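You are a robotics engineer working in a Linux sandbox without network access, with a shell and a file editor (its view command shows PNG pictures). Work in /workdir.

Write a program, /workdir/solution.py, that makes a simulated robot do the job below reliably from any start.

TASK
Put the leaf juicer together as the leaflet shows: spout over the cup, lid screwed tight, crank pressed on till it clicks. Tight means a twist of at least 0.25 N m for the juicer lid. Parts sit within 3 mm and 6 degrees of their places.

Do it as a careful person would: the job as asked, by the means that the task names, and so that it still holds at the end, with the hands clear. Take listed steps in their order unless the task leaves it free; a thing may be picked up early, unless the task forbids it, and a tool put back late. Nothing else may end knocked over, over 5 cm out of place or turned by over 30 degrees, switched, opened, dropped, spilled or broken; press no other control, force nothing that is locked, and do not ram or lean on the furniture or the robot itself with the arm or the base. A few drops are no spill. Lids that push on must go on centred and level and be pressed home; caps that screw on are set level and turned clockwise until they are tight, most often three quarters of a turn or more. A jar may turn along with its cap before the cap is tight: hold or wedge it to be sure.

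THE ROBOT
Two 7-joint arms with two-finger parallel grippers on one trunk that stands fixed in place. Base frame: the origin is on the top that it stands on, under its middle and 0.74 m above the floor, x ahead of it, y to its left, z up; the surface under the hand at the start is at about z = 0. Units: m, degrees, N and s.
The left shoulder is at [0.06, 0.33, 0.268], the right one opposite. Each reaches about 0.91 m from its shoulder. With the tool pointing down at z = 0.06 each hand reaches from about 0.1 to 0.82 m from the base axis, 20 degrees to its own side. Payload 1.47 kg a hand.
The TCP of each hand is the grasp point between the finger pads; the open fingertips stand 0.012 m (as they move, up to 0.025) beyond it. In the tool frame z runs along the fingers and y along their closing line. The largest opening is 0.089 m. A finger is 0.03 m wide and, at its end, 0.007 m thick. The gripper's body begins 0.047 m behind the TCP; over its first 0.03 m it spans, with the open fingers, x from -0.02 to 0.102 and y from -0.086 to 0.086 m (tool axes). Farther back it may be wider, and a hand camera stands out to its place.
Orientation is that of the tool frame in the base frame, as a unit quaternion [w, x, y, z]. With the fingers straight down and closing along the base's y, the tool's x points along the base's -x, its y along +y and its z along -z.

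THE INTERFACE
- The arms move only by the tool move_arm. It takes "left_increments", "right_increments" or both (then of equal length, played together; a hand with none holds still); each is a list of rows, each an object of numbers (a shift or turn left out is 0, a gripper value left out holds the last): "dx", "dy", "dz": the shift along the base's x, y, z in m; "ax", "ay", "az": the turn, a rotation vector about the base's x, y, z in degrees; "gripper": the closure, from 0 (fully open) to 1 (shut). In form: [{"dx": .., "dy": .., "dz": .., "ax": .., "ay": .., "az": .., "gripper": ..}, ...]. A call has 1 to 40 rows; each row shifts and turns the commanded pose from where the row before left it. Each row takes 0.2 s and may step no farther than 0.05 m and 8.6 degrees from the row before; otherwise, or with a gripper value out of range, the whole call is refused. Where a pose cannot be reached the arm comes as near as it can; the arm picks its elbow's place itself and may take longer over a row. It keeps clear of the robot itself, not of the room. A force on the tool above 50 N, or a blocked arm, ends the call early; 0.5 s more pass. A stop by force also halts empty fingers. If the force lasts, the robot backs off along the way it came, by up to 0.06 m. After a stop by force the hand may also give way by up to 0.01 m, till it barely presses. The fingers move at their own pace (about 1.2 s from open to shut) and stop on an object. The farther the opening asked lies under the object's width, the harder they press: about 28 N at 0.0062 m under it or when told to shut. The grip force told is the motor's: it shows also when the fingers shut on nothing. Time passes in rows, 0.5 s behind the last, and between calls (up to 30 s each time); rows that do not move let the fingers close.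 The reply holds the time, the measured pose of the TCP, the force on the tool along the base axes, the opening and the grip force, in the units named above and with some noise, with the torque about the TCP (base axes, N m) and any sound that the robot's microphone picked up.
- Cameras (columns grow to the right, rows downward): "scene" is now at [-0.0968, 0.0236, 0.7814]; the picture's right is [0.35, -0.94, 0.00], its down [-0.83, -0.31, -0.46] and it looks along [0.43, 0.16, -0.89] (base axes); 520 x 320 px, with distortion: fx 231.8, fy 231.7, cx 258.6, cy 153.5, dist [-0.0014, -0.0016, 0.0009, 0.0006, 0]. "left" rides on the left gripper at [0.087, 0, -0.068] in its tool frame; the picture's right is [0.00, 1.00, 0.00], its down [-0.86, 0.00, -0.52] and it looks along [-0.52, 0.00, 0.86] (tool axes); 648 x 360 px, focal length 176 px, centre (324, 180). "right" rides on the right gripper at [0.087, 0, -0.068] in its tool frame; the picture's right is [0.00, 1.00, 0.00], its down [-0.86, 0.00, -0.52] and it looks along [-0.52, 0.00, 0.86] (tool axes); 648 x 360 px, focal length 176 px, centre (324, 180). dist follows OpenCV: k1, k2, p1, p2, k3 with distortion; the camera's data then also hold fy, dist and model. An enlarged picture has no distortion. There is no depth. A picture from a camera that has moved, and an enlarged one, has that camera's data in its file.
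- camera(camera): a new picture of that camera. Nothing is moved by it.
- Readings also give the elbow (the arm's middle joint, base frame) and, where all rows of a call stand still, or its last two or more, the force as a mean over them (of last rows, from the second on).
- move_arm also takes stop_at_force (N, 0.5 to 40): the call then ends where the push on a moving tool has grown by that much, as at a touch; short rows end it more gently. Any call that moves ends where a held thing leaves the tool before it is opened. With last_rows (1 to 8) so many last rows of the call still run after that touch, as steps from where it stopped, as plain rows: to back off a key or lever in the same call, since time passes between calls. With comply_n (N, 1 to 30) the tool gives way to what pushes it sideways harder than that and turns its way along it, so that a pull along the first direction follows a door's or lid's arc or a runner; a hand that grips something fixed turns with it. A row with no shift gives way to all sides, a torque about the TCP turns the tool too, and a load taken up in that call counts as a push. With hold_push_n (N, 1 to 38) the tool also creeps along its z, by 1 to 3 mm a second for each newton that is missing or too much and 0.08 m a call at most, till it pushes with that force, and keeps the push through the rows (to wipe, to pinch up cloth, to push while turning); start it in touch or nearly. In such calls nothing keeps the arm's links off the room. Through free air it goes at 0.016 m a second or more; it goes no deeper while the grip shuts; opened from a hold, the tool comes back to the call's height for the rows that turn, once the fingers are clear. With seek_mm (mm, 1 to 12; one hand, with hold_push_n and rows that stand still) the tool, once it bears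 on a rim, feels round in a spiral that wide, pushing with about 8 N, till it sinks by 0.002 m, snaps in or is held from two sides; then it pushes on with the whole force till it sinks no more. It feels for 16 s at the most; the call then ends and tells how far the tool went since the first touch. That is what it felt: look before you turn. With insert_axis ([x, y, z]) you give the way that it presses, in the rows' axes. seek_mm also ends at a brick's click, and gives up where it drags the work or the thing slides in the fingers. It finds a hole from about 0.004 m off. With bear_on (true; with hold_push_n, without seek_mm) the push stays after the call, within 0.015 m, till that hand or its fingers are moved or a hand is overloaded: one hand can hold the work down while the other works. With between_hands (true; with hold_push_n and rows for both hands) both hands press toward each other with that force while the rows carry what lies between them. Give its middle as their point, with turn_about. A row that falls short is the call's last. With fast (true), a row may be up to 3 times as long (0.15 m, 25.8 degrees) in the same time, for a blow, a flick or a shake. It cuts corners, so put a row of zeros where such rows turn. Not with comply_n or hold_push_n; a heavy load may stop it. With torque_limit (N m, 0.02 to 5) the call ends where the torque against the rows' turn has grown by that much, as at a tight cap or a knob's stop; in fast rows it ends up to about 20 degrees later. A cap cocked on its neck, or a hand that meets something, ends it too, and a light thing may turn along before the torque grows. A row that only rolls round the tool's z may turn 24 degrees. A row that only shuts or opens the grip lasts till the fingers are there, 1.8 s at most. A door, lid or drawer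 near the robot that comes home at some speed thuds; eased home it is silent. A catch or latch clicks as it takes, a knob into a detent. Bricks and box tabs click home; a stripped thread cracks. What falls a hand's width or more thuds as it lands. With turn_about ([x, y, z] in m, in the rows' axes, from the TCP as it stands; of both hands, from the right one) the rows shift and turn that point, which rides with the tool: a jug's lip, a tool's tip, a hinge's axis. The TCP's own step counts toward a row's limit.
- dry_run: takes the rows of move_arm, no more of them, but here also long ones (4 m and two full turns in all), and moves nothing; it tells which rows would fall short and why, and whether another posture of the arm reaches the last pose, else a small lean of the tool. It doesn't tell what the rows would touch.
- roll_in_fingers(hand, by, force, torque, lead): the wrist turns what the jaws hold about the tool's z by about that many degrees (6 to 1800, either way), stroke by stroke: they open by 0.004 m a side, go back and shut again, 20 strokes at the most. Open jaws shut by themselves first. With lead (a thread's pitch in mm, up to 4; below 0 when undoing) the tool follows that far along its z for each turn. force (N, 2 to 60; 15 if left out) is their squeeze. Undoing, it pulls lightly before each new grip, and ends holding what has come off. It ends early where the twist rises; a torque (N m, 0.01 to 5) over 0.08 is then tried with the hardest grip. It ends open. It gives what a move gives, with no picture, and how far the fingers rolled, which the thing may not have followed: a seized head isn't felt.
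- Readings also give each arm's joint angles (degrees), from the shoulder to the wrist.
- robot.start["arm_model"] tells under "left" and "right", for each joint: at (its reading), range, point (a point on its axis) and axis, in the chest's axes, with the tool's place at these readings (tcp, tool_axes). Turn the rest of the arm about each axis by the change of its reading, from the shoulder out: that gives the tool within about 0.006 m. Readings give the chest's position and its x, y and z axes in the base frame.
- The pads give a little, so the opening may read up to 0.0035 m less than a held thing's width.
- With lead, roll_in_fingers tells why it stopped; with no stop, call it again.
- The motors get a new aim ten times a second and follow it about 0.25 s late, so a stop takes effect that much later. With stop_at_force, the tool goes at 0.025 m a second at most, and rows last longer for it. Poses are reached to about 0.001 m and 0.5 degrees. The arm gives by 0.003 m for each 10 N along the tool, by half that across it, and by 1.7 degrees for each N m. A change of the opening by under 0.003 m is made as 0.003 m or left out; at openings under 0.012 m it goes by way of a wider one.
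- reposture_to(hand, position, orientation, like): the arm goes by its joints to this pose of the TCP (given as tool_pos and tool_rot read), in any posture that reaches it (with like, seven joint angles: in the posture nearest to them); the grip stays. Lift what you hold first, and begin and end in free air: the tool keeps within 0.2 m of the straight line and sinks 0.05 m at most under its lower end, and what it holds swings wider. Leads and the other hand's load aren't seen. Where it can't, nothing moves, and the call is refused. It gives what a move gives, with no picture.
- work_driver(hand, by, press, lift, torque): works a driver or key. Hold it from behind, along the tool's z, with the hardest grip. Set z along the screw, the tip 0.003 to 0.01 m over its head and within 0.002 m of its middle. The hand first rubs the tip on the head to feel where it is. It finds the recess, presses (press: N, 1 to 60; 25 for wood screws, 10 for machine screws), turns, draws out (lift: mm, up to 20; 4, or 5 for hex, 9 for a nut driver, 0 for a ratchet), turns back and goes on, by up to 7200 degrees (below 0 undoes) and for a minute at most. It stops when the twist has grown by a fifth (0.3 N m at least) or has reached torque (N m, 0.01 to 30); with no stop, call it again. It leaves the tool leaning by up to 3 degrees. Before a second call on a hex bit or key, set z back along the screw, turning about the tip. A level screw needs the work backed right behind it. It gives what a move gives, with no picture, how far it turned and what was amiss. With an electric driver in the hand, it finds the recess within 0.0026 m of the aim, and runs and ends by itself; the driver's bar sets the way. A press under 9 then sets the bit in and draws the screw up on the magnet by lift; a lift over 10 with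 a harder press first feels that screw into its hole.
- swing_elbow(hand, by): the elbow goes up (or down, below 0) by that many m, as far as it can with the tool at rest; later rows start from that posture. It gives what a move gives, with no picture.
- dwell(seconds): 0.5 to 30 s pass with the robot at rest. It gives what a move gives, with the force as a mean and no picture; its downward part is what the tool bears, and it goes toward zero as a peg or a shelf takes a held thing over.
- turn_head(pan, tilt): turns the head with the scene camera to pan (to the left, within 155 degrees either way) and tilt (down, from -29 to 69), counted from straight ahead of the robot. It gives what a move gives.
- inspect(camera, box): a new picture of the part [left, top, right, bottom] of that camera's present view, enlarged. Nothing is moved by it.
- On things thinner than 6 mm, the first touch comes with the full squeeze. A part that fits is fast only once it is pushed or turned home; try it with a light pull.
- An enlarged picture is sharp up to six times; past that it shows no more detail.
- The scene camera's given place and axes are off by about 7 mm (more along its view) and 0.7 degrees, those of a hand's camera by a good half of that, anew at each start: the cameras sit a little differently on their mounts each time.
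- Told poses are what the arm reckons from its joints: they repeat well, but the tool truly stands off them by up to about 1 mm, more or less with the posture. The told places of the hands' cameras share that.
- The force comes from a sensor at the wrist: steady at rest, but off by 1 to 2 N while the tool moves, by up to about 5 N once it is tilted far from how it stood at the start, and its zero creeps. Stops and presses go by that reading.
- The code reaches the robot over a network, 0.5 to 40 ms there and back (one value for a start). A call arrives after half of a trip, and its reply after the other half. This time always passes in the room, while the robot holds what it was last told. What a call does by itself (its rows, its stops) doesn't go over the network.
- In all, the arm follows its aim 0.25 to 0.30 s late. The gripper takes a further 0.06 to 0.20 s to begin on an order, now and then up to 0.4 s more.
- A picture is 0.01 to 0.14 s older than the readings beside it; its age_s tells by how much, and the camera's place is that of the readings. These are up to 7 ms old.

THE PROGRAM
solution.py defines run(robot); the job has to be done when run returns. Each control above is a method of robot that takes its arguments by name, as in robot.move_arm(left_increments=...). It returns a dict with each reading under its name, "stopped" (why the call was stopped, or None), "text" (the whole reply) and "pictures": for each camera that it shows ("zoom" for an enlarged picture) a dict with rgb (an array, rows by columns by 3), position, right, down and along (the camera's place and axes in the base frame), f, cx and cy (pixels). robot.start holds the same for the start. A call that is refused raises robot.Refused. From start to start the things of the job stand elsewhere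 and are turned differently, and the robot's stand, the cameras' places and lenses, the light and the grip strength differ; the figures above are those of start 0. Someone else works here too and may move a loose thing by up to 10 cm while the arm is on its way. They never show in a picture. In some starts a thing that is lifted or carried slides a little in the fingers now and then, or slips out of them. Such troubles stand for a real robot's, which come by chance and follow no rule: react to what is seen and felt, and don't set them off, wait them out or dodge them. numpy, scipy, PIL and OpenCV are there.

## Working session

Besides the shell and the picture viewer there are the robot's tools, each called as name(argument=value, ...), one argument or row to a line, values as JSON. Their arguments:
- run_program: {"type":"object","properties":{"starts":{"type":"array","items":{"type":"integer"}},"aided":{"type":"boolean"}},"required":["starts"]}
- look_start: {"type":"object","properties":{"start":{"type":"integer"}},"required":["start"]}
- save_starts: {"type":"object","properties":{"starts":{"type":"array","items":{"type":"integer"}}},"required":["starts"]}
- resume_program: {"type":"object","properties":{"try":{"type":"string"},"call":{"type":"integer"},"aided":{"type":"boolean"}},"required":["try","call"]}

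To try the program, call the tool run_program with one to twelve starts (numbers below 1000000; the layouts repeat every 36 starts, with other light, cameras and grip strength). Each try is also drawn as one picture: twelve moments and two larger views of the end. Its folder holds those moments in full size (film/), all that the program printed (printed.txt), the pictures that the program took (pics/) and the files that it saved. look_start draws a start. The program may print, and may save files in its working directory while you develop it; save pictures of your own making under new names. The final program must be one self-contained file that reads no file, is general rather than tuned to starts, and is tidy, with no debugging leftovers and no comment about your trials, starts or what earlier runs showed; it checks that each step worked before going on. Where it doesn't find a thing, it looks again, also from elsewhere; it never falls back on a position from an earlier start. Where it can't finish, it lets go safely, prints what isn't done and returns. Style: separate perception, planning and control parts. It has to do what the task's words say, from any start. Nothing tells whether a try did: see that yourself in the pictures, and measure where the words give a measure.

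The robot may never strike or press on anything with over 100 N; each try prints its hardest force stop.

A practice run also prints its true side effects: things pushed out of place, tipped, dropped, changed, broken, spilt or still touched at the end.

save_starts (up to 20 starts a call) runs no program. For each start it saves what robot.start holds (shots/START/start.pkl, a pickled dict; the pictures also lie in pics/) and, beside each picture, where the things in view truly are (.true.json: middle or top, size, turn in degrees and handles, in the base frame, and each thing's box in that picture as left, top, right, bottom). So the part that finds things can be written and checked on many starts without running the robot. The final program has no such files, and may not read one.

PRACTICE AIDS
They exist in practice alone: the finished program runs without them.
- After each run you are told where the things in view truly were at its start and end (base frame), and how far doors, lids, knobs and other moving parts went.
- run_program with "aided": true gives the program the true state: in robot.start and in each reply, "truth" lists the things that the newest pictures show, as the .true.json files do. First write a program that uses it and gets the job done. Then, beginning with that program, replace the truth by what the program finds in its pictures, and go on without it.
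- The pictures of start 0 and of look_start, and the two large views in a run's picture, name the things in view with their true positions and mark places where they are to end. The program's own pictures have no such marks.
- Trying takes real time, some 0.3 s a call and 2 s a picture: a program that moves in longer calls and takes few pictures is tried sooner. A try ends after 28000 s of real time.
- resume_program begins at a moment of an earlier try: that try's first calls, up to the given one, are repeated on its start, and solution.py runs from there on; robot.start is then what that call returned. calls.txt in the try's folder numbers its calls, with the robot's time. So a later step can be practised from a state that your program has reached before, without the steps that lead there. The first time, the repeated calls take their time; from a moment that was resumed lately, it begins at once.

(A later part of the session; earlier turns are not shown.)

View /workdir/tmp/sheet0.png

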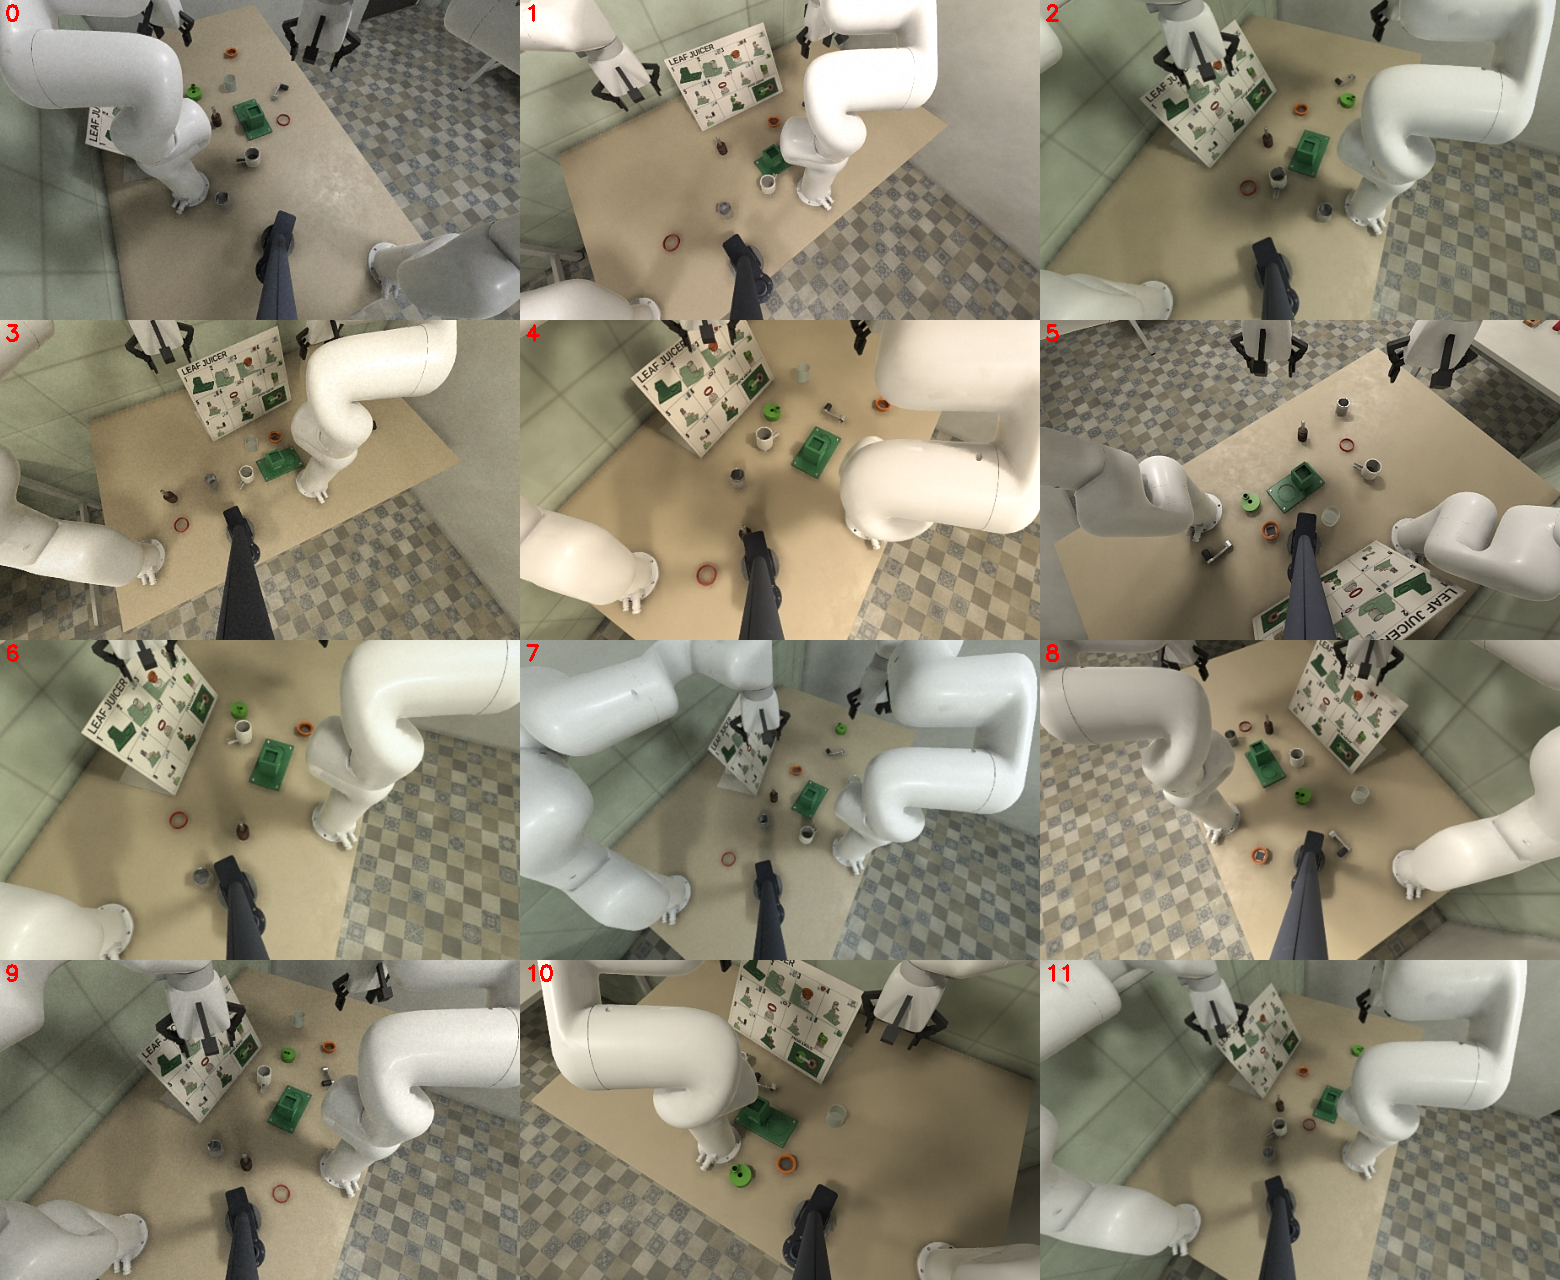

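View /workdir/tmp/sheet1.png

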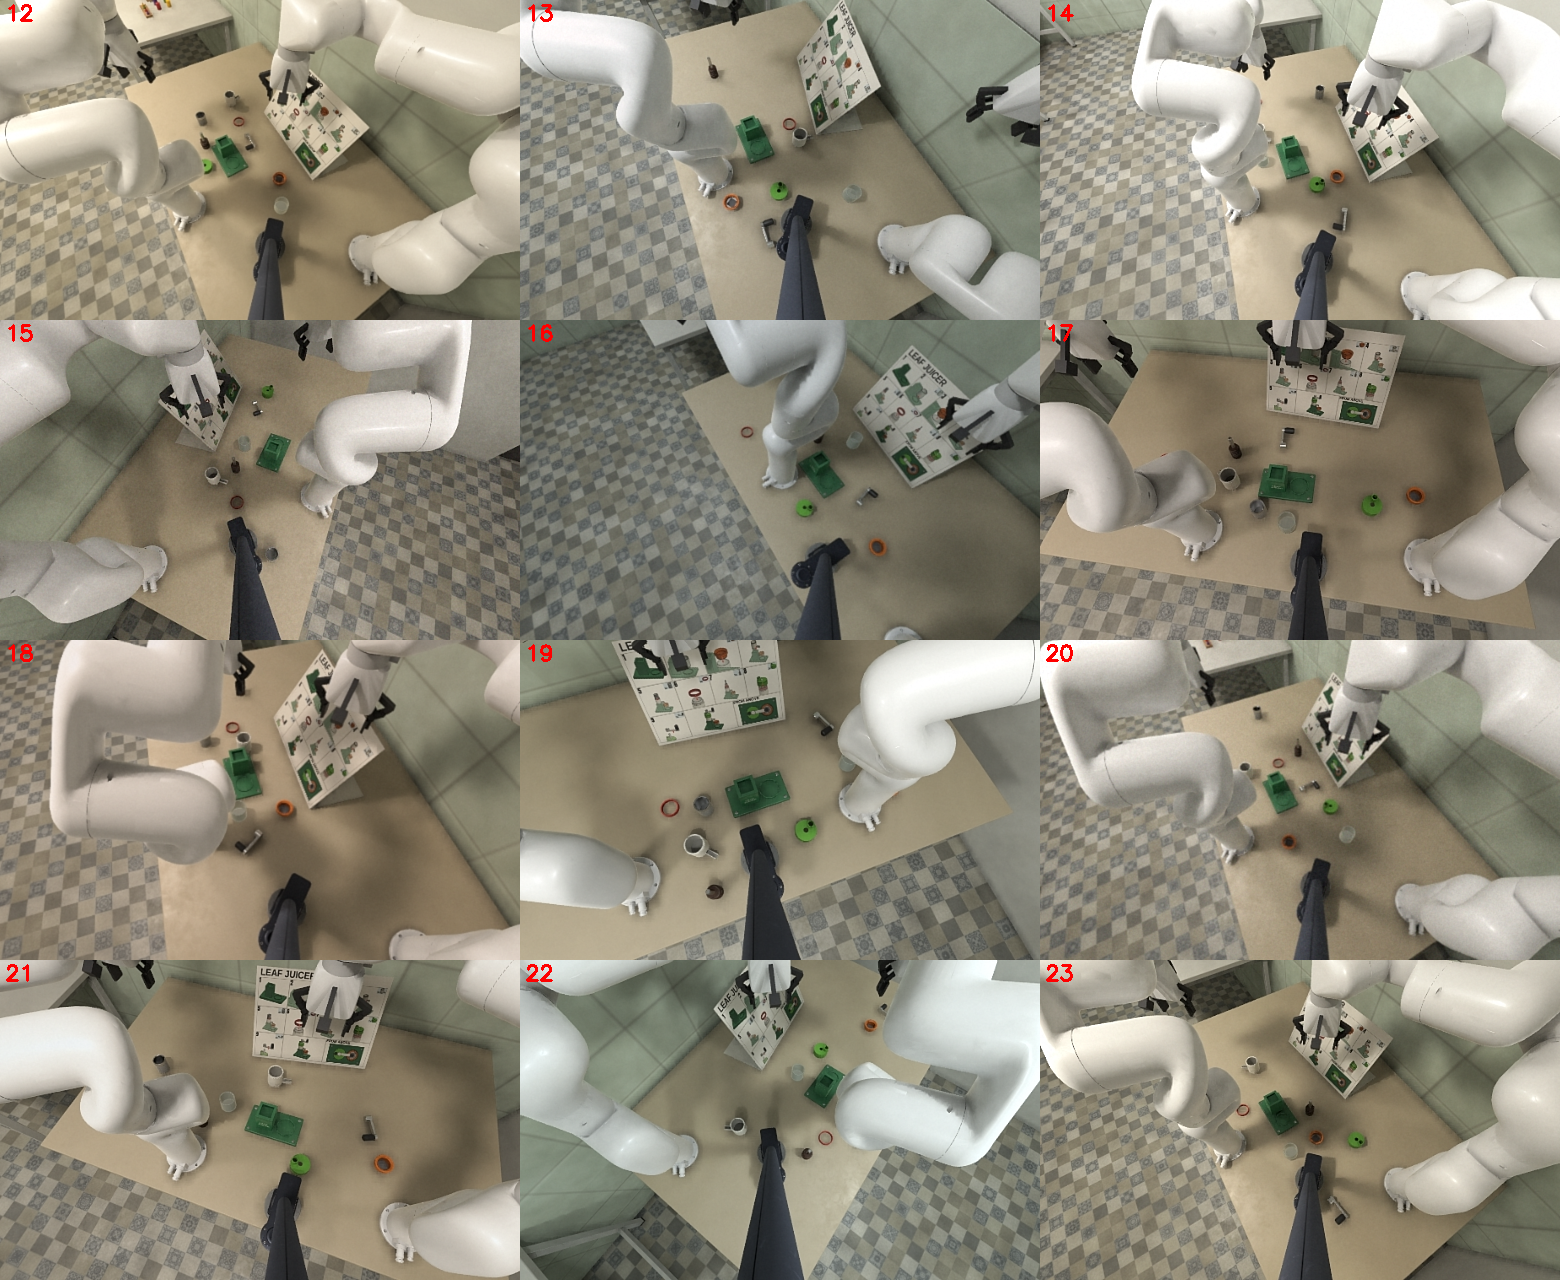

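View /workdir/tmp/sheet2.png

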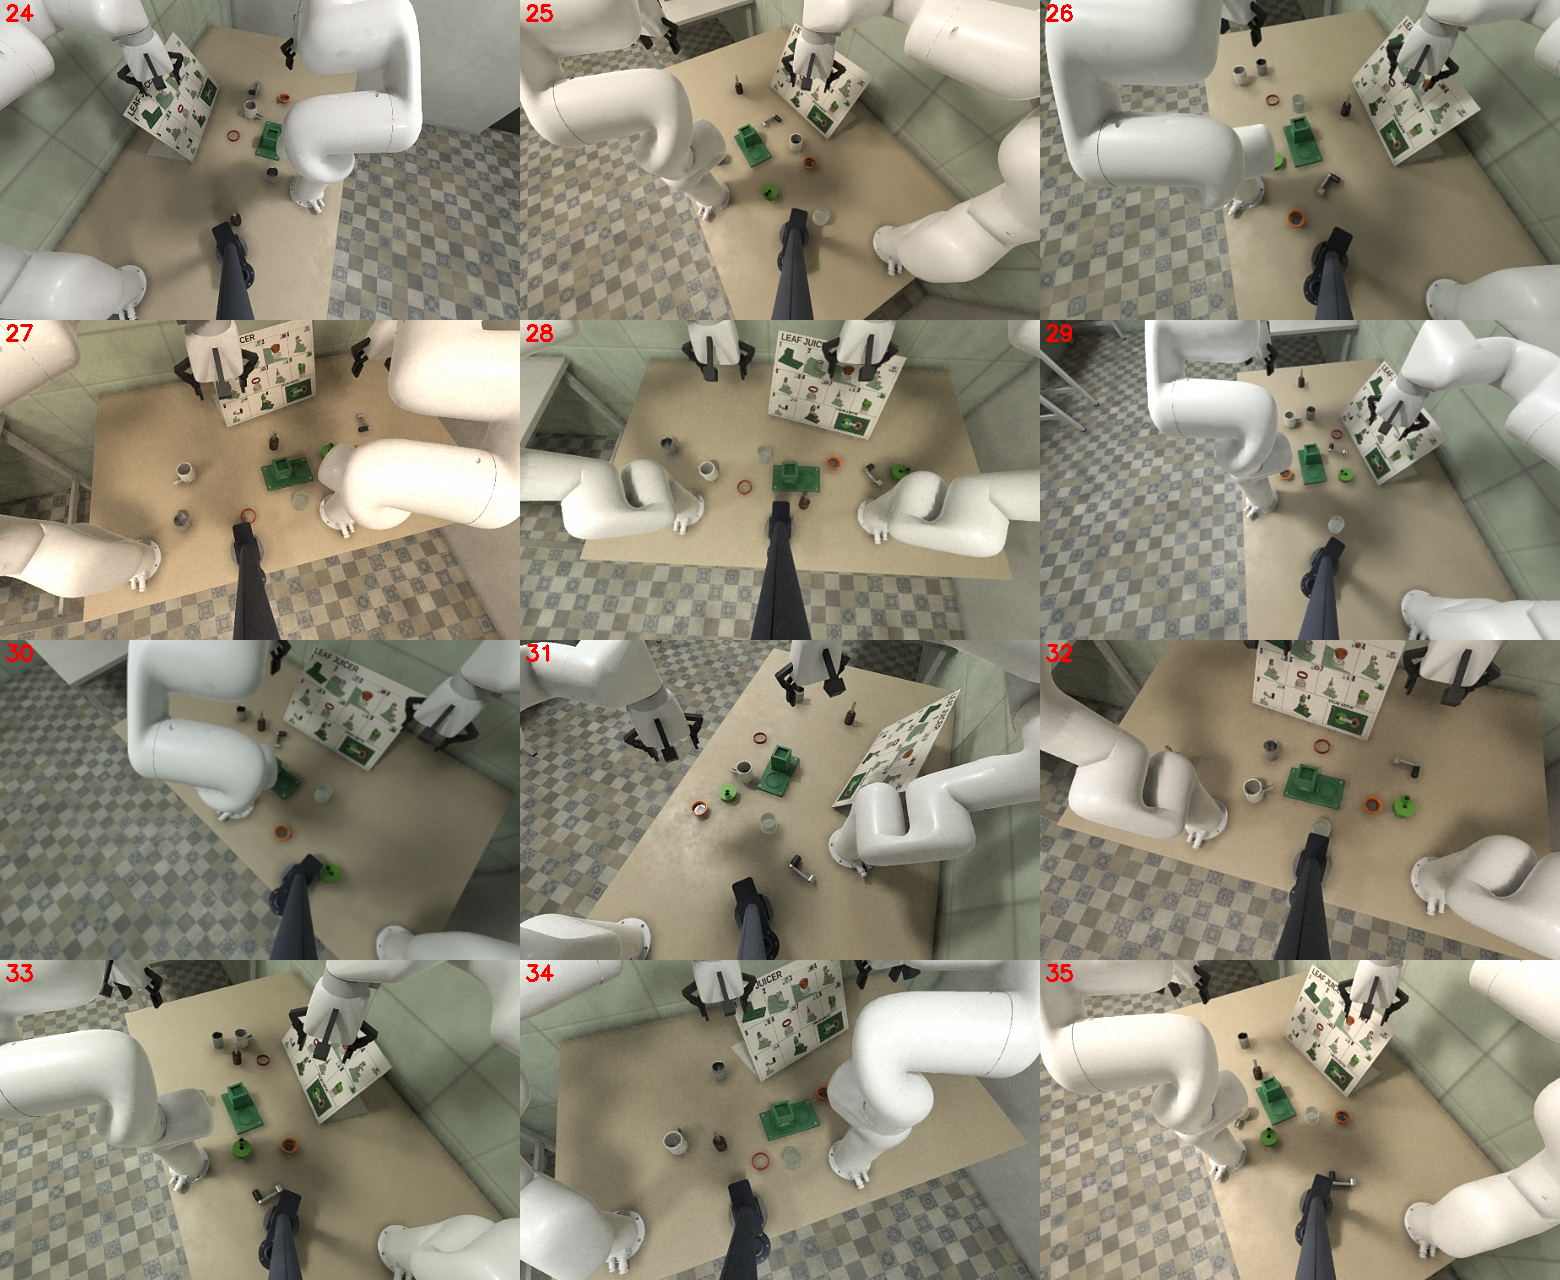

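```bash
cd /workdir; cat > solution.py <<'E'
import numpy as np, pickle
def run(robot):
    print(robot.start.keys())
    print(robot.start.get('truth'))
    r=robot.inspect(camera='scene',box=[140,15,270,135])
    print(r['text'])
    print({k:(v if k!='rgb' else v.shape) for k,v in r['pictures']['zoom'].items()})
    for b in ([145,45,205,95],[195,25,255,75],[160,85,220,135],[205,60,265,110]):
        r=robot.inspect(camera='scene',box=b)
        print({k:(v if k!='rgb' else v.shape) for k,v in r['pictures']['zoom'].items()})
    r=robot.camera(camera='left')
    print(r['text'], r.keys())
    r=robot.move_arm(left_increments=[{'dz':0.01}])
    print(r['text'], r.keys(), r['pictures'].keys())
    r=robot.dry_run(left_increments=[{'dz':0.01},{'dx':0.8}])
    print(r)
    print([a for a in dir(robot) if not a.startswith('_')])
E
```

```text
(no output)
```

run_program(
  starts=[1],
  aided=true,
)

```text
start 1: the program ran to its end; ended at 1 s after 8 calls; force stops 0; side effects: none; picture: runs/004_start1/film.png
truly, at the start (base frame, m): juice cup middle [0.168, -0.45, 0.026], turned -176.0 degrees; foam sieve middle [0.394, -0.396, 0.012], turned 148.0 degrees; spouted bowl middle [0.171, -0.214, 0.035], turned -64.0 degrees; strainer basket middle [0.177, -0.033, 0.031], turned -22.0 degrees; seal ring middle [0.204, 0.165, 0.005], turned -83.0 degrees; juicer auger middle [0.406, -0.148, 0.053], turned 13.0 degrees; juicer lid middle [0.262, -0.661, 0.022], turned 85.0 degrees; juicer crank middle [0.401, -0.604, 0.011], turned 121.0 degrees; juicer leaflet middle [0.631, -0.343, 0.133], turned -93.0 degrees
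truly, at the end (base frame, m): juice cup middle [0.168, -0.45, 0.026], turned -176.0 degrees; foam sieve middle [0.394, -0.396, 0.012], turned 148.0 degrees; spouted bowl middle [0.171, -0.214, 0.035], turned -64.0 degrees; strainer basket middle [0.177, -0.033, 0.031], turned -22.0 degrees; seal ring middle [0.204, 0.165, 0.005], turned -83.0 degrees; juicer auger middle [0.406, -0.148, 0.053], turned 13.0 degrees; juicer lid middle [0.262, -0.661, 0.022], turned 85.0 degrees; juicer crank middle [0.401, -0.604, 0.011], turned 121.0 degrees; juicer leaflet middle [0.631, -0.343, 0.133], turned -93.0 degrees
.0, -0.1]
right_moment: [0.0, -0.03, 0.0]
right_opening: 0.0888
right_grasp_force: 0.0
right_joint angles: [-50.3, -20.4, 11.5, 121.7, 4.0, 78.4, 139.8]
right_elbow: [0.034, -0.2819, 0.5612]
left joints allow a turn about the tool's z of: [40.0, -320.0]
chest position: [-0.0, 0.0, 0.268]
chest axes: [[1.0, 0.0, 0.0], [0.0, 1.0, 0.0], [0.0, 0.0, 1.0]]
head pan, tilt: [-37.6, 59.1] dict_keys(['stopped', 'text', 'clock', 'left_tool_pos', 'left_tool_rot', 'left_ft_force', 'left_moment', 'left_opening', 'left_grasp_force', 'left_joint angles', 'left_elbow', 'right_tool_pos', 'right_tool_rot', 'right_ft_force', 'right_moment', 'right_opening', 'right_grasp_force', 'right_joint angles', 'right_elbow', "left joints allow a turn about the tool's z of", 'chest position', 'chest axes', 'head pan, tilt', 'truth', 'pictures']) dict_keys([])
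{'stopped': None, 'text': 'left hand would fall short: row 2 (row 2: the arm is stretched; short by 0.693 m and 0.0 degrees; no clear posture reaches the last pose from here)', 'left hand would fall short': 'row 2 (row 2: the arm is stretched; short by 0.693 m and 0.0 degrees; no clear posture reaches the last pose from here)', 'truth': [{'name': 'juice cup', 'centre': [0.168, -0.45, 0.026], 'size': [0.052, 0.052, 0.052], 'yaw': -176.0, 'tilt': 0, 'foot_top_z': [0.0, 0.052]}, {'name': 'foam sieve', 'centre': [0.394, -0.396, 0.012], 'size': [0.054, 0.053, 0.024], 'yaw': 148.0, 'tilt': 0, 'foot_top_z': [0.0, 0.024]}, {'name': 'spouted bowl', 'centre': [0.171, -0.214, 0.035], 'size': [0.084, 0.052, 0.07], 'yaw': -64.0, 'tilt': 0, 'foot_top_z': [0.0, 0.07]}, {'name': 'strainer basket', 'centre': [0.177, -0.033, 0.031], 'size': [0.044, 0.044, 0.061], 'yaw': -22.0, 'tilt': 0, 'foot_top_z': [0.0, 0.061]}, {'name': 'seal ring', 'centre': [0.204, 0.165, 0.005], 'size': [0.052, 0.051, 0.01], 'yaw': -83.0, 'tilt': 0, 'foot_top_z': [0.0, 0.01]}, {'name': 'juicer auger', 'centre': [0.406, -0.148, 0.053], 'size': [0.036, 0.036, 0.105], 'yaw': 13.0, 'tilt': 0, 'foot_top_z': [0.0, 0.105]}, {'name': 'juicer lid', 'centre': [0.262, -0.661, 0.022], 'size': [0.06, 0.06, 0.043], 'yaw': 85.0, 'tilt': 0, 'foot_top_z': [0.0, 0.043]}, {'name': 'juicer crank', 'centre': [0.401, -0.604, 0.011], 'size': [0.087, 0.022, 0.042], 'yaw': 121.0, 'tilt': 90, 'foot_top_z': [0.0, 0.022]}, {'name': 'juicer leaflet', 'centre': [0.631, -0.343, 0.133], 'size': [0.42, 0.193, 0.265], 'yaw': -93.0, 'tilt': 0, 'foot_top_z': [0.0, 0.265]}], 'pictures': {}}
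['Refused', 'start']
```

```bash
cd /workdir; ls -R runs/004_start1; head -c 5000 runs/004_start1/printed.txt; cat runs/004_start1/calls.txt
```

```text
runs/004_start1:
calls.txt
film
film.png
pics
printed.txt
solution.py

runs/004_start1/film:
00_0s.png
01_0s.png
02_0s.png
03_0s.png
04_0s.png
05_0s.png
06_1s.png
07_1s.png
08_1s.png
09_1s.png
10_1s.png
11_1s.png

runs/004_start1/pics:
000_left.json
000_left.png
000_right.json
000_right.png
000_scene.json
000_scene.png
001_zoom.json
001_zoom.png
002_zoom.json
002_zoom.png
003_zoom.json
003_zoom.png
004_zoom.json
004_zoom.png
005_zoom.json
005_zoom.png
006_left.json
006_left.png
dict_keys(['stopped', 'text', 'clock', 'left_tool_pos', 'left_tool_rot', 'left_ft_force', 'left_moment', 'left_opening', 'left_grasp_force', 'left_joint angles', 'left_elbow', 'right_tool_pos', 'right_tool_rot', 'right_ft_force', 'right_moment', 'right_opening', 'right_grasp_force', 'right_joint angles', 'right_elbow', 'chest position', 'chest axes', 'head pan, tilt', 'truth', 'pictures', 'arm_model'])
[{'name': 'juice cup', 'centre': [0.168, -0.45, 0.026], 'size': [0.052, 0.052, 0.052], 'yaw': -176.0, 'tilt': 0, 'foot_top_z': [0.0, 0.052]}, {'name': 'foam sieve', 'centre': [0.394, -0.396, 0.012], 'size': [0.054, 0.053, 0.024], 'yaw': 148.0, 'tilt': 0, 'foot_top_z': [0.0, 0.024]}, {'name': 'spouted bowl', 'centre': [0.171, -0.214, 0.035], 'size': [0.084, 0.052, 0.07], 'yaw': -64.0, 'tilt': 0, 'foot_top_z': [0.0, 0.07]}, {'name': 'strainer basket', 'centre': [0.177, -0.033, 0.031], 'size': [0.044, 0.044, 0.061], 'yaw': -22.0, 'tilt': 0, 'foot_top_z': [0.0, 0.061]}, {'name': 'seal ring', 'centre': [0.204, 0.165, 0.005], 'size': [0.052, 0.051, 0.01], 'yaw': -83.0, 'tilt': 0, 'foot_top_z': [0.0, 0.01]}, {'name': 'juicer auger', 'centre': [0.406, -0.148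, 0.053], 'size': [0.036, 0.036, 0.105], 'yaw': 13.0, 'tilt': 0, 'foot_top_z': [0.0, 0.105]}, {'name': 'juicer lid', 'centre': [0.262, -0.661, 0.022], 'size': [0.06, 0.06, 0.043], 'yaw': 85.0, 'tilt': 0, 'foot_top_z': [0.0, 0.043]}, {'name': 'juicer crank', 'centre': [0.401, -0.604, 0.011], 'size': [0.087, 0.022, 0.042], 'yaw': 121.0, 'tilt': 90, 'foot_top_z': [0.0, 0.022]}, {'name': 'juicer leaflet', 'centre': [0.631, -0.343, 0.133], 'size': [0.42, 0.193, 0.265], 'yaw': -93.0, 'tilt': 0, 'foot_top_z': [0.0, 0.265]}]
2.66 times; it has an f, cx and cy of its own
{'position': array([-0.103 , -0.0439,  0.7857]), 'right': array([-0.6107, -0.7919,  0.    ]), 'down': array([-0.6793,  0.5239, -0.5139]), 'along': array([ 0.4069, -0.3138, -0.8579]), 'f': 602.3, 'cx': 403.1, 'cy': 370.1, 'age_s': 0.051, 'rgb': (321, 520, 3)}
{'position': array([-0.103 , -0.0439,  0.7857]), 'right': array([-0.6106, -0.7919,  0.    ]), 'down': array([-0.6794,  0.5238, -0.5139]), 'along': array([ 0.4069, -0.3138, -0.8579]), 'f': 1444.0, 'cx': 794.2, 'cy': 694.7, 'age_s': 0.024, 'rgb': (321, 520, 3)}
{'position': array([-0.103 , -0.0439,  0.7857]), 'right': array([-0.6106, -0.7919,  0.    ]), 'down': array([-0.6794,  0.5238, -0.5139]), 'along': array([ 0.407 , -0.3138, -0.8579]), 'f': 1444.0, 'cx': 474.8, 'cy': 822.3, 'age_s': 0.031, 'rgb': (321, 520, 3)}
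{'position': array([-0.103 , -0.0439,  0.7857]), 'right': array([-0.6106, -0.792 ,  0.    ]), 'down': array([-0.6794,  0.5238, -0.5139]), 'along': array([ 0.407 , -0.3138, -0.8579]), 'f': 1446.4, 'cx': 698.5, 'cy': 439.0, 'age_s': 0.037, 'rgb': (321, 520, 3)}
{'position': array([-0.103 , -0.0439,  0.7857]), 'right': array([-0.6106, -0.792 ,  0.    ]), 'down': array([-0.6794,  0.5238, -0.5139]), 'along': array([ 0.407 , -0.3138, -0.8579]), 'f': 1448.8, 'cx': 411.2, 'cy': 599.7, 'age_s': 0.044, 'rgb': (321, 520, 3)}
taken dict_keys(['stopped', 'text', 'taken', 'truth', 'pictures'])
clock: 1.1
left_tool_pos: [0.4993, -0.0081, 0.3276]
left_tool_rot: [0.0, 0.001, 1.0, 0.0]
left_ft_force: [0.1, -0.2, 0.1]
left_moment: [0.03, 0.02, 0.0]
left_opening: 0.0888
left_grasp_force: 0.0
left_joint angles: [19.7, 16.6, 22.1, 80.9, -6.2, 83.8, -138.5]
left_elbow: [0.1759, 0.268, 0.5349]
right_tool_pos: [0.3621, -0.554, 0.3199]
right_tool_rot: [-0.001, 0.001, 1.0, 0.0]
right_ft_force: [-0.2, 0.0, -0.1]
right_moment: [0.0, -0.03, 0.0]
right_opening: 0.0888
right_grasp_force: 0.0
right_joint angles: [-50.3, -20.4, 11.5, 121.7, 4.0, 78.4, 139.8]
right_elbow: [0.034, -0.2819, 0.5612]
left joints allow a turn about the tool's z of: [40.0, -320.0]
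chest position: [-0.0, 0.0, 0.268]
chest axes: [[1.0, 0.0, 0.0], [0.0, 1.0, 0.0], [0.0, 0.0, 1.0]]
head pan, tilt: [-37.6, 59.1] dict_keys(['stopped', 'text', 'clock', 'left_tool_pos', 'left_tool_rot', 'left_ft_force', 'left_moment', 'left_opening', 'left_grasp_force', 'left_joint angles', 'left_elbow', 'right_tool_pos', 'right_tool_rot', 'right_ft_force', 'right_moment', 'right_opening', 'right_grasp_force', 'right_joint angles', 'right_elbow', "left joints allow a turn about the tool's z of", 'chest position', 'chest axes', 'head pan, tilt', 'truth', 'pictures']) dict_keys([])
{'stopped': None, 'text': 'left hand would fall short: row 2 (row 2: the arm is stretched; short by 0.693 m and 0.0 degrees; no clear posture reaches the last pose from here)', 'left hand would fall short': 'row 2 (row 2: the arm is stretched; short by 0.693 m and 0.0 degrees; no clear posture reaches the last pose from here)', 'truth': [{'name': 'juice cup', 'centre': [0.168, -0.45, 0.026], 'size': [0.052, 0.052, 0.052], 'yaw': -176.0, 'tilt': 0, 'foot_top_z': [0.0, 0.052]}, {'name': 'foam sieve', 'centre': [0.394, -0.396, 0.012], 'size': [0.054, 0.053, 0.024], 'yaw': 148.0, 'tilt': 0, 'foot_top_z': [0.0, 0.024]}, {'name': 'spouted bowl', 'centre'1 0.0 s inspect
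2 0.1 s inspect
3 0.1 s inspect
4 0.2 s inspect
5 0.2 s inspect
6 0.2 s camera
7 1.1 s move_arm
8 1.1 s dry_run
```

View /workdir/runs/004_start1/film.png

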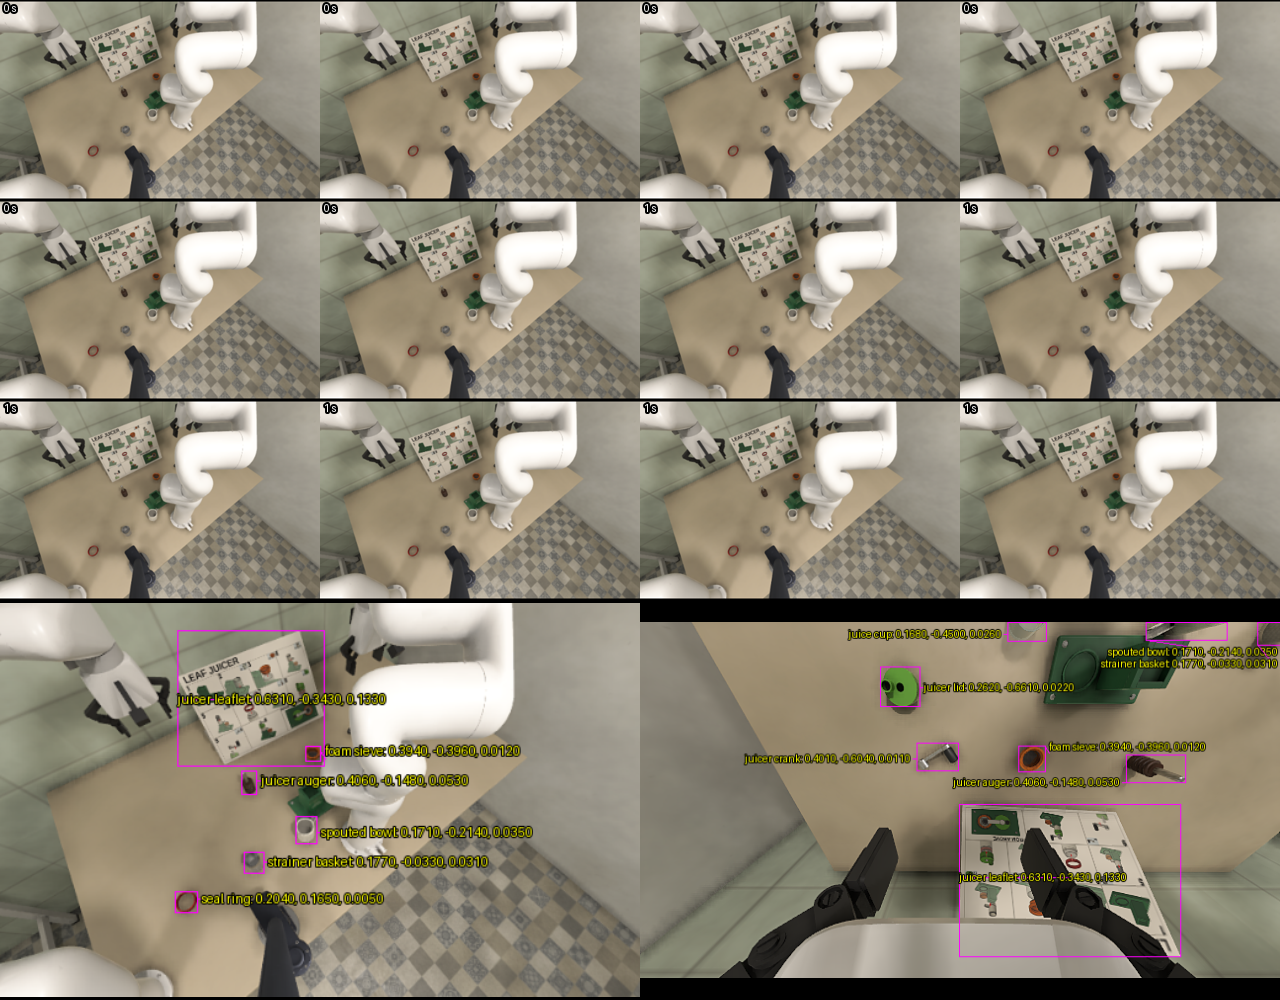

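```bash
cd /workdir; python3 -c "
import cv2,numpy as np
ims=[cv2.resize(cv2.imread(f'runs/004_start1/pics/00{i}_zoom.png'),None,fx=1.5,fy=1.5,interpolation=cv2.INTER_CUBIC) for i in (2,3,4,5)]
cv2.imwrite('tmp/a.png',np.vstack([np.hstack(ims[:2]),np.hstack(ims[2:])]))
"
```

```text
(no output)
```

View /workdir/tmp/a.png

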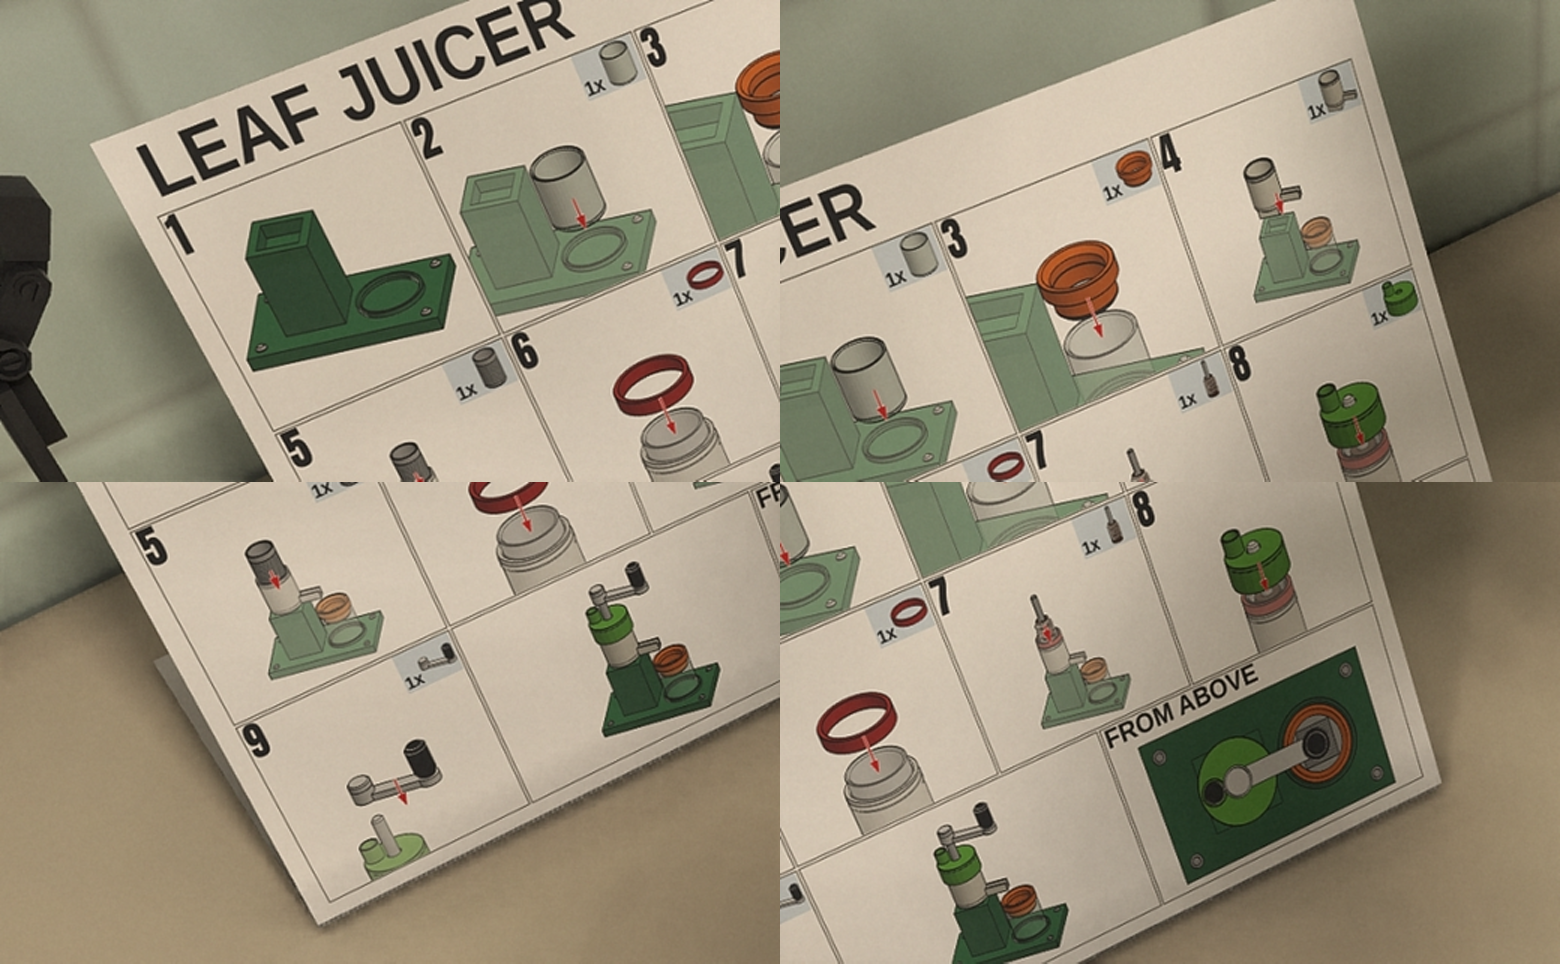

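```bash
cd /workdir; mkdir -p dev; cat > dev/xlib.py <<'E'
import numpy as np, pickle, cv2
from scipy.spatial.transform import Rotation as Rot
def Rz(a): return Rot.from_euler('z',a,degrees=True).as_matrix()
def Ry(a): return Rot.from_euler('y',a,degrees=True).as_matrix()
def Rx(a): return Rot.from_euler('x',a,degrees=True).as_matrix()
DOWN=np.diag([-1.,1,-1])
def down(yaw,pitch=0): return Rz(yaw)@Ry(-pitch)@DOWN
def q2R(q): return Rot.from_quat([q[1],q[2],q[3],q[0]]).as_matrix()
def R2q(R):
    q=Rot.from_matrix(R).as_quat(); return [float(q[3]),float(q[0]),float(q[1]),float(q[2])]
class X:
    def __init__(s,robot):
        s.r=robot; s.st=robot.start; s.log=[]; s.truth={}
        s.upd(robot.start)
    def upd(s,r):
        if 'left_tool_pos' in r: s.st=r
        for t in r.get('truth') or []: s.truth[t['name']]=t
        return r
    def pose(s,h): return np.array(s.st[h+'_tool_pos']),q2R(s.st[h+'_tool_rot'])
    def rows(s,h,p,R,step=0.04,ang=8,g=None):
        p0,R0=s.pose(h)
        if R is None: R=R0
        rv=Rot.from_matrix(R@R0.T).as_rotvec(degrees=True); d=np.array(p)-p0
        n=int(max(1,np.ceil(np.linalg.norm(d)/step),np.ceil(np.linalg.norm(rv)/ang)))
        rows=[dict(zip(('dx','dy','dz','ax','ay','az'),map(float,np.r_[d,rv]/n))) for _ in range(n)]
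        if g is not None: rows[0]['gripper']=g
        return rows
    def go(s,h,p,R=None,step=0.04,ang=8,g=None,**kw):
        rows=s.rows(h,p,R,step,ang,g)
        for i in range(0,len(rows),40):
            r=s.upd(s.r.move_arm(**{h+'_increments':rows[i:i+40]},**kw))
            if r['stopped']: print('STOP',r['stopped']); break
        e=np.linalg.norm(s.pose(h)[0]-p)
        if e>0.003 and not kw: print('short',h,np.round(p,3),round(e,4), s.extra(r))
        return r
    def extra(s,r):
        return [l for l in r['text'].split('\n') if not l.startswith(('left_','right_','chest','head','clock'))]
    def rel(s,h,d,**kw): return s.go(h,s.pose(h)[0]+np.array(d),None,**kw)
    def grip(s,h,w):
        g=float(np.clip(1-w/0.0888,0,1))
        return s.upd(s.r.move_arm(**{h+'_increments':[{'gripper':g}]}))
    def keep(s,p,name,cam):
        p=dict(p); p['name']=name; p['cam']=cam
        p['st']={k:v for k,v in s.st.items() if k not in('pictures','text','arm_model','truth')}
        p['truth']=dict(s.truth)
        s.log.append(p); return p
    def pic(s,cam,name=''):
        r=s.upd(s.r.camera(camera=cam)); return s.keep(r['pictures'][cam],name,cam)
    def campose(s,h):
        p,R=s.pose(h)
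        a=np.radians(31.13)
        return p+R@[0.087,0,-0.068], R@np.array([[0,1,0],[-np.cos(a),0,-np.sin(a)],[-np.sin(a),0,np.cos(a)]]).T
    def zoom(s,h,P,rad,name=''):
        c,Rc=s.campose(h); v=Rc.T@(np.array(P)-c)
        u=176.2*v[:2]/v[2]+[324,180]; hh=max(30,176.2*rad/v[2]*np.linalg.norm(v)/v[2])
        box=[max(0,u[0]-hh*1.8),max(0,u[1]-hh),min(648,u[0]+hh*1.8),min(360,u[1]+hh)]
        r=s.upd(s.r.inspect(camera=h,box=[int(b) for b in box])); return s.keep(r['pictures']['zoom'],name,h)
    def view(s,h,P,yaw,pitch,dist):
        R=down(yaw,pitch); a=np.radians(31.13)
        al=R@[-np.sin(a),0,np.cos(a)]
        return np.array(P)-al*dist-R@[0.087,0,-0.068],R
    def save(s):
        pickle.dump(s.log,open('log.pkl','wb'))
    def show(s,h,tag=''):
        st=s.st; print(tag,h,st[h+'_tool_pos'],'F',st[h+'_ft_force'],'M',st[h+'_moment'],'w',st[h+'_opening'],'g',st[h+'_grasp_force'],'q',st[h+'_joint angles'],st['stopped'],s.extra(st))
E
cat > dev/mk.sh <<'E'
#!/bin/sh
cat /workdir/dev/xlib.py "$1" > /workdir/solution.py
E
chmod +x dev/mk.sh
cat > dev/mont.py <<'E'
import sys,pickle,cv2,numpy as np
def mont(ims,cols,out,scale=1):
    h=max(i.shape[0] for i in ims); w=max(i.shape[1] for i in ims)
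    ims=[cv2.copyMakeBorder(i,0,h-i.shape[0],0,w-i.shape[1],0) for i in ims]
    while len(ims)%cols: ims.append(np.zeros_like(ims[0]))
    m=np.vstack([np.hstack(ims[i:i+cols]) for i in range(0,len(ims),cols)])
    if scale!=1: m=cv2.resize(m,None,fx=scale,fy=scale,interpolation=cv2.INTER_AREA if scale<1 else cv2.INTER_CUBIC)
    cv2.imwrite(out,m)
if __name__=='__main__':
    log=pickle.load(open(sys.argv[1]+'/log.pkl','rb'))
    idx=eval(sys.argv[2]) if len(sys.argv)>2 else range(len(log))
    cols=int(sys.argv[3]) if len(sys.argv)>3 else 3
    ims=[]
    for i in idx:
        im=log[i]['rgb'][:,:,::-1].copy(); cv2.putText(im,f"{i} {log[i]['name']}",(4,16),0,0.5,(0,255,255),1); ims.append(im)
    mont(ims,cols,'/workdir/tmp/a.png',float(sys.argv[4]) if len(sys.argv)>4 else 1)
E
grep -A9 -E "^(17|28|27|32|21) " tmp/layouts.txt; python3 - <<'E'
import pickle
for s in range(0,36,3):
    d=pickle.load(open(f'/workdir/shots/{s}/start.pkl','rb'))
    print(s,[(c,p['f'],p.get('fy'),p['cx'],p['cy'],p.get('dist'),p['rgb'].shape[:2]) for c,p in d['pictures'].items()])
E
```

```text
17 [0.3554, 0.533, 0.3255] [0.3843, 0.0746, 0.3763] [9.0, 63.4] [0.0003, 0.0, 0.268]
     juice cup [0.111, 0.078, 0.026] [0.052, 0.052, 0.052] -61.0 0
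     foam sieve [0.252, -0.306, 0.012] [0.054, 0.053, 0.024] 132.0 0
     spouted bowl [0.229, 0.29, 0.035] [0.084, 0.052, 0.07] 61.0 0
     strainer basket [0.138, 0.168, 0.031] [0.044, 0.044, 0.061] -156.0 0
     seal ring [0.274, 0.522, 0.005] [0.052, 0.051, 0.01] 117.0 0
     juicer auger [0.331, 0.289, 0.053] [0.036, 0.036, 0.105] -137.0 0
     juicer lid [0.201, -0.172, 0.022] [0.06, 0.06, 0.043] 171.0 0
     juicer crank [0.416, 0.125, 0.011] [0.087, 0.022, 0.042] 2.0 90
     juicer leaflet [0.615, 0.009, 0.133] [0.42, 0.193, 0.265] -94.0 0
--
21 [0.3618, 0.529, 0.3559] [0.3902, 0.0323, 0.3233] [18.9, 63.9] [0.0, -0.0, 0.268]
     juice cup [0.26, 0.268, 0.026] [0.052, 0.052, 0.052] -76.0 0
     foam sieve [0.215, -0.254, 0.012] [0.054, 0.053, 0.024] -61.0 0
     spouted bowl [0.403, 0.13, 0.035] [0.084, 0.052, 0.07] -80.0 0
     strainer basket [0.325, 0.554, 0.031] [0.044, 0.044, 0.061] -37.0 0
     seal ring [0.248, 0.481, 0.005] [0.052, 0.051, 0.01] -74.0 0
     juicer auger [0.171, 0.325, 0.053] [0.036, 0.036, 0.105] 60.0 0
     juicer lid [0.133, -0.017, 0.022] [0.06, 0.06, 0.043] -95.0 0
     juicer crank [0.322, -0.191, 0.011] [0.087, 0.022, 0.042] -158.0 90
     juicer leaflet [0.618, 0.073, 0.133] [0.42, 0.193, 0.265] -80.0 0
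--
27 [0.319, -0.0256, 0.3844] [0.3376, -0.4305, 0.3476] [-14.2, 64.0] [0.0, -0.0, 0.268]
     juice cup [0.119, -0.211, 0.026] [0.052, 0.052, 0.052] -173.0 0
     foam sieve [0.259, -0.511, 0.012] [0.054, 0.053, 0.024] 41.0 0
     spouted bowl [0.307, 0.165, 0.035] [0.084, 0.052, 0.07] 109.0 0
     strainer basket [0.142, 0.182, 0.031] [0.044, 0.044, 0.061] -19.0 0
     seal ring [0.117, -0.028, 0.005] [0.052, 0.051, 0.01] -15.0 0
     juicer auger [0.365, -0.186, 0.053] [0.036, 0.036, 0.105] 19.0 0
     juicer lid [0.281, -0.382, 0.022] [0.06, 0.06, 0.043] 159.0 0
     juicer crank [0.387, -0.562, 0.011] [0.087, 0.022, 0.042] -179.0 90
     juicer leaflet [0.631, -0.216, 0.133] [0.42, 0.193, 0.265] -79.0 0
28 [0.3562, 0.1626, 0.3317] [0.3559, -0.162, 0.3476] [2.5, 68.3] [-0.0, 0.0, 0.2679]
     juice cup [0.272, 0.07, 0.026] [0.052, 0.052, 0.052] -31.0 0
     foam sieve [0.252, -0.19, 0.012] [0.054, 0.053, 0.024] 63.0 0
     spouted bowl [0.196, 0.274, 0.035] [0.084, 0.052, 0.07] 58.0 0
     strainer basket [0.288, 0.429, 0.031] [0.044, 0.044, 0.061] -42.0 0
     seal ring [0.146, 0.135, 0.005] [0.052, 0.051, 0.01] -177.0 0
     juicer auger [0.091, -0.08, 0.053] [0.036, 0.036, 0.105] -73.0 0
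     juicer lid [0.227, -0.432, 0.022] [0.06, 0.06, 0.043] 90.0 0
     juicer crank [0.213, -0.342, 0.011] [0.087, 0.022, 0.042] 35.0 90
     juicer leaflet [0.512, -0.157, 0.133] [0.42, 0.193, 0.265] -104.0 0
--
32 [0.4647, 0.2399, 0.2875] [0.3607, -0.151, 0.3471] [15.1, 66.8] [0.0002, 0.0, 0.2679]
     juice cup [0.109, -0.001, 0.026] [0.052, 0.052, 0.052] -2.0 0
     foam sieve [0.224, -0.132, 0.012] [0.054, 0.053, 0.024] -165.0 0
     spouted bowl [0.178, 0.203, 0.035] [0.084, 0.052, 0.07] -47.0 0
     strainer basket [0.315, 0.208, 0.031] [0.044, 0.044, 0.061] 171.0 0
     seal ring [0.39, 0.06, 0.005] [0.052, 0.051, 0.01] -96.0 0
     juicer auger [0.208, 0.48, 0.053] [0.036, 0.036, 0.105] -153.0 0
     juicer lid [0.242, -0.221, 0.022] [0.06, 0.06, 0.043] -175.0 0
     juicer crank [0.379, -0.212, 0.011] [0.087, 0.022, 0.042] -96.0 90
     juicer leaflet [0.57, 0.118, 0.133] [0.42, 0.193, 0.265] -97.0 0
0 [('scene', 231.8, 231.7, 258.6, 153.5, array([-0.0014, -0.0016,  0.0009,  0.0006,  0.    ]), (320, 520)), ('right', 176.2, None, 324.0, 180.0, None, (360, 648)), ('left', 176.2, None, 324.0, 180.0, None, (360, 648))]
3 [('scene', 203.2, 203.0, 258.6, 153.5, array([-0.0014, -0.0016,  0.0009,  0.0006,  0.    ]), (320, 520)), ('right', 176.2, None, 324.0, 180.0, None, (360, 648)), ('left', 176.2, None, 324.0, 180.0, None, (360, 648))]
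6 [('scene', 277.0, 276.8, 258.6, 153.5, array([-0.0014, -0.0016,  0.0009,  0.0006,  0.    ]), (320, 520)), ('right', 176.2, None, 324.0, 180.0, None, (360, 648)), ('left', 176.2, None, 324.0, 180.0, None, (360, 648))]
9 [('scene', 249.3, 249.1, 258.6, 153.5, array([-0.0014, -0.0016,  0.0009,  0.0006,  0.    ]), (320, 520)), ('right', 176.2, None, 324.0, 180.0, None, (360, 648)), ('left', 176.2, None, 324.0, 180.0, None, (360, 648))]
12 [('scene', 202.0, 201.9, 258.6, 153.5, array([-0.0014, -0.0016,  0.0009,  0.0006,  0.    ]), (320, 520)), ('right', 176.2, None, 324.0, 180.0, None, (360, 648)), ('left', 176.2, None, 324.0, 180.0, None, (360, 648))]
15 [('scene', 207.5, 207.3, 258.6, 153.5, array([-0.0014, -0.0016,  0.0009,  0.0006,  0.    ]), (320, 520)), ('right', 176.2, None, 324.0, 180.0, None, (360, 648)), ('left', 176.2, None, 324.0, 180.0, None, (360, 648))]
18 [('scene', 264.0, 263.8, 258.6, 153.5, array([-0.0014, -0.0016,  0.0009,  0.0006,  0.    ]), (320, 520)), ('right', 176.2, None, 324.0, 180.0, None, (360, 648)), ('left', 176.2, None, 324.0, 180.0, None, (360, 648))]
21 [('scene', 255.7, 255.6, 258.6, 153.5, array([-0.0014, -0.0016,  0.0009,  0.0006,  0.    ]), (320, 520)), ('right', 176.2, None, 324.0, 180.0, None, (360, 648)), ('left', 176.2, None, 324.0, 180.0, None, (360, 648))]
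24 [('scene', 223.9, 223.8, 258.6, 153.5, array([-0.0014, -0.0016,  0.0009,  0.0006,  0.    ]), (320, 520)), ('right', 176.2, None, 324.0, 180.0, None, (360, 648)), ('left', 176.2, None, 324.0, 180.0, None, (360, 648))]
27 [('scene', 233.6, 233.4, 258.6, 153.5, array([-0.0014, -0.0016,  0.0009,  0.0006,  0.    ]), (320, 520)), ('right', 176.2, None, 324.0, 180.0, None, (360, 648)), ('left', 176.2, None, 324.0, 180.0, None, (360, 648))]
30 [('scene', 227.3, 227.2, 258.6, 153.5, array([-0.0014, -0.0016,  0.0009,  0.0006,  0.    ]), (320, 520)), ('right', 176.2, None, 324.0, 180.0, None, (360, 648)), ('left', 176.2, None, 324.0, 180.0, None, (360, 648))]
33 [('scene', 252.1, 252.0, 258.6, 153.5, array([-0.0014, -0.0016,  0.0009,  0.0006,  0.    ]), (320, 520)), ('right', 176.2, None, 324.0, 180.0, None, (360, 648)), ('left', 176.2, None, 324.0, 180.0, None, (360, 648))]
```

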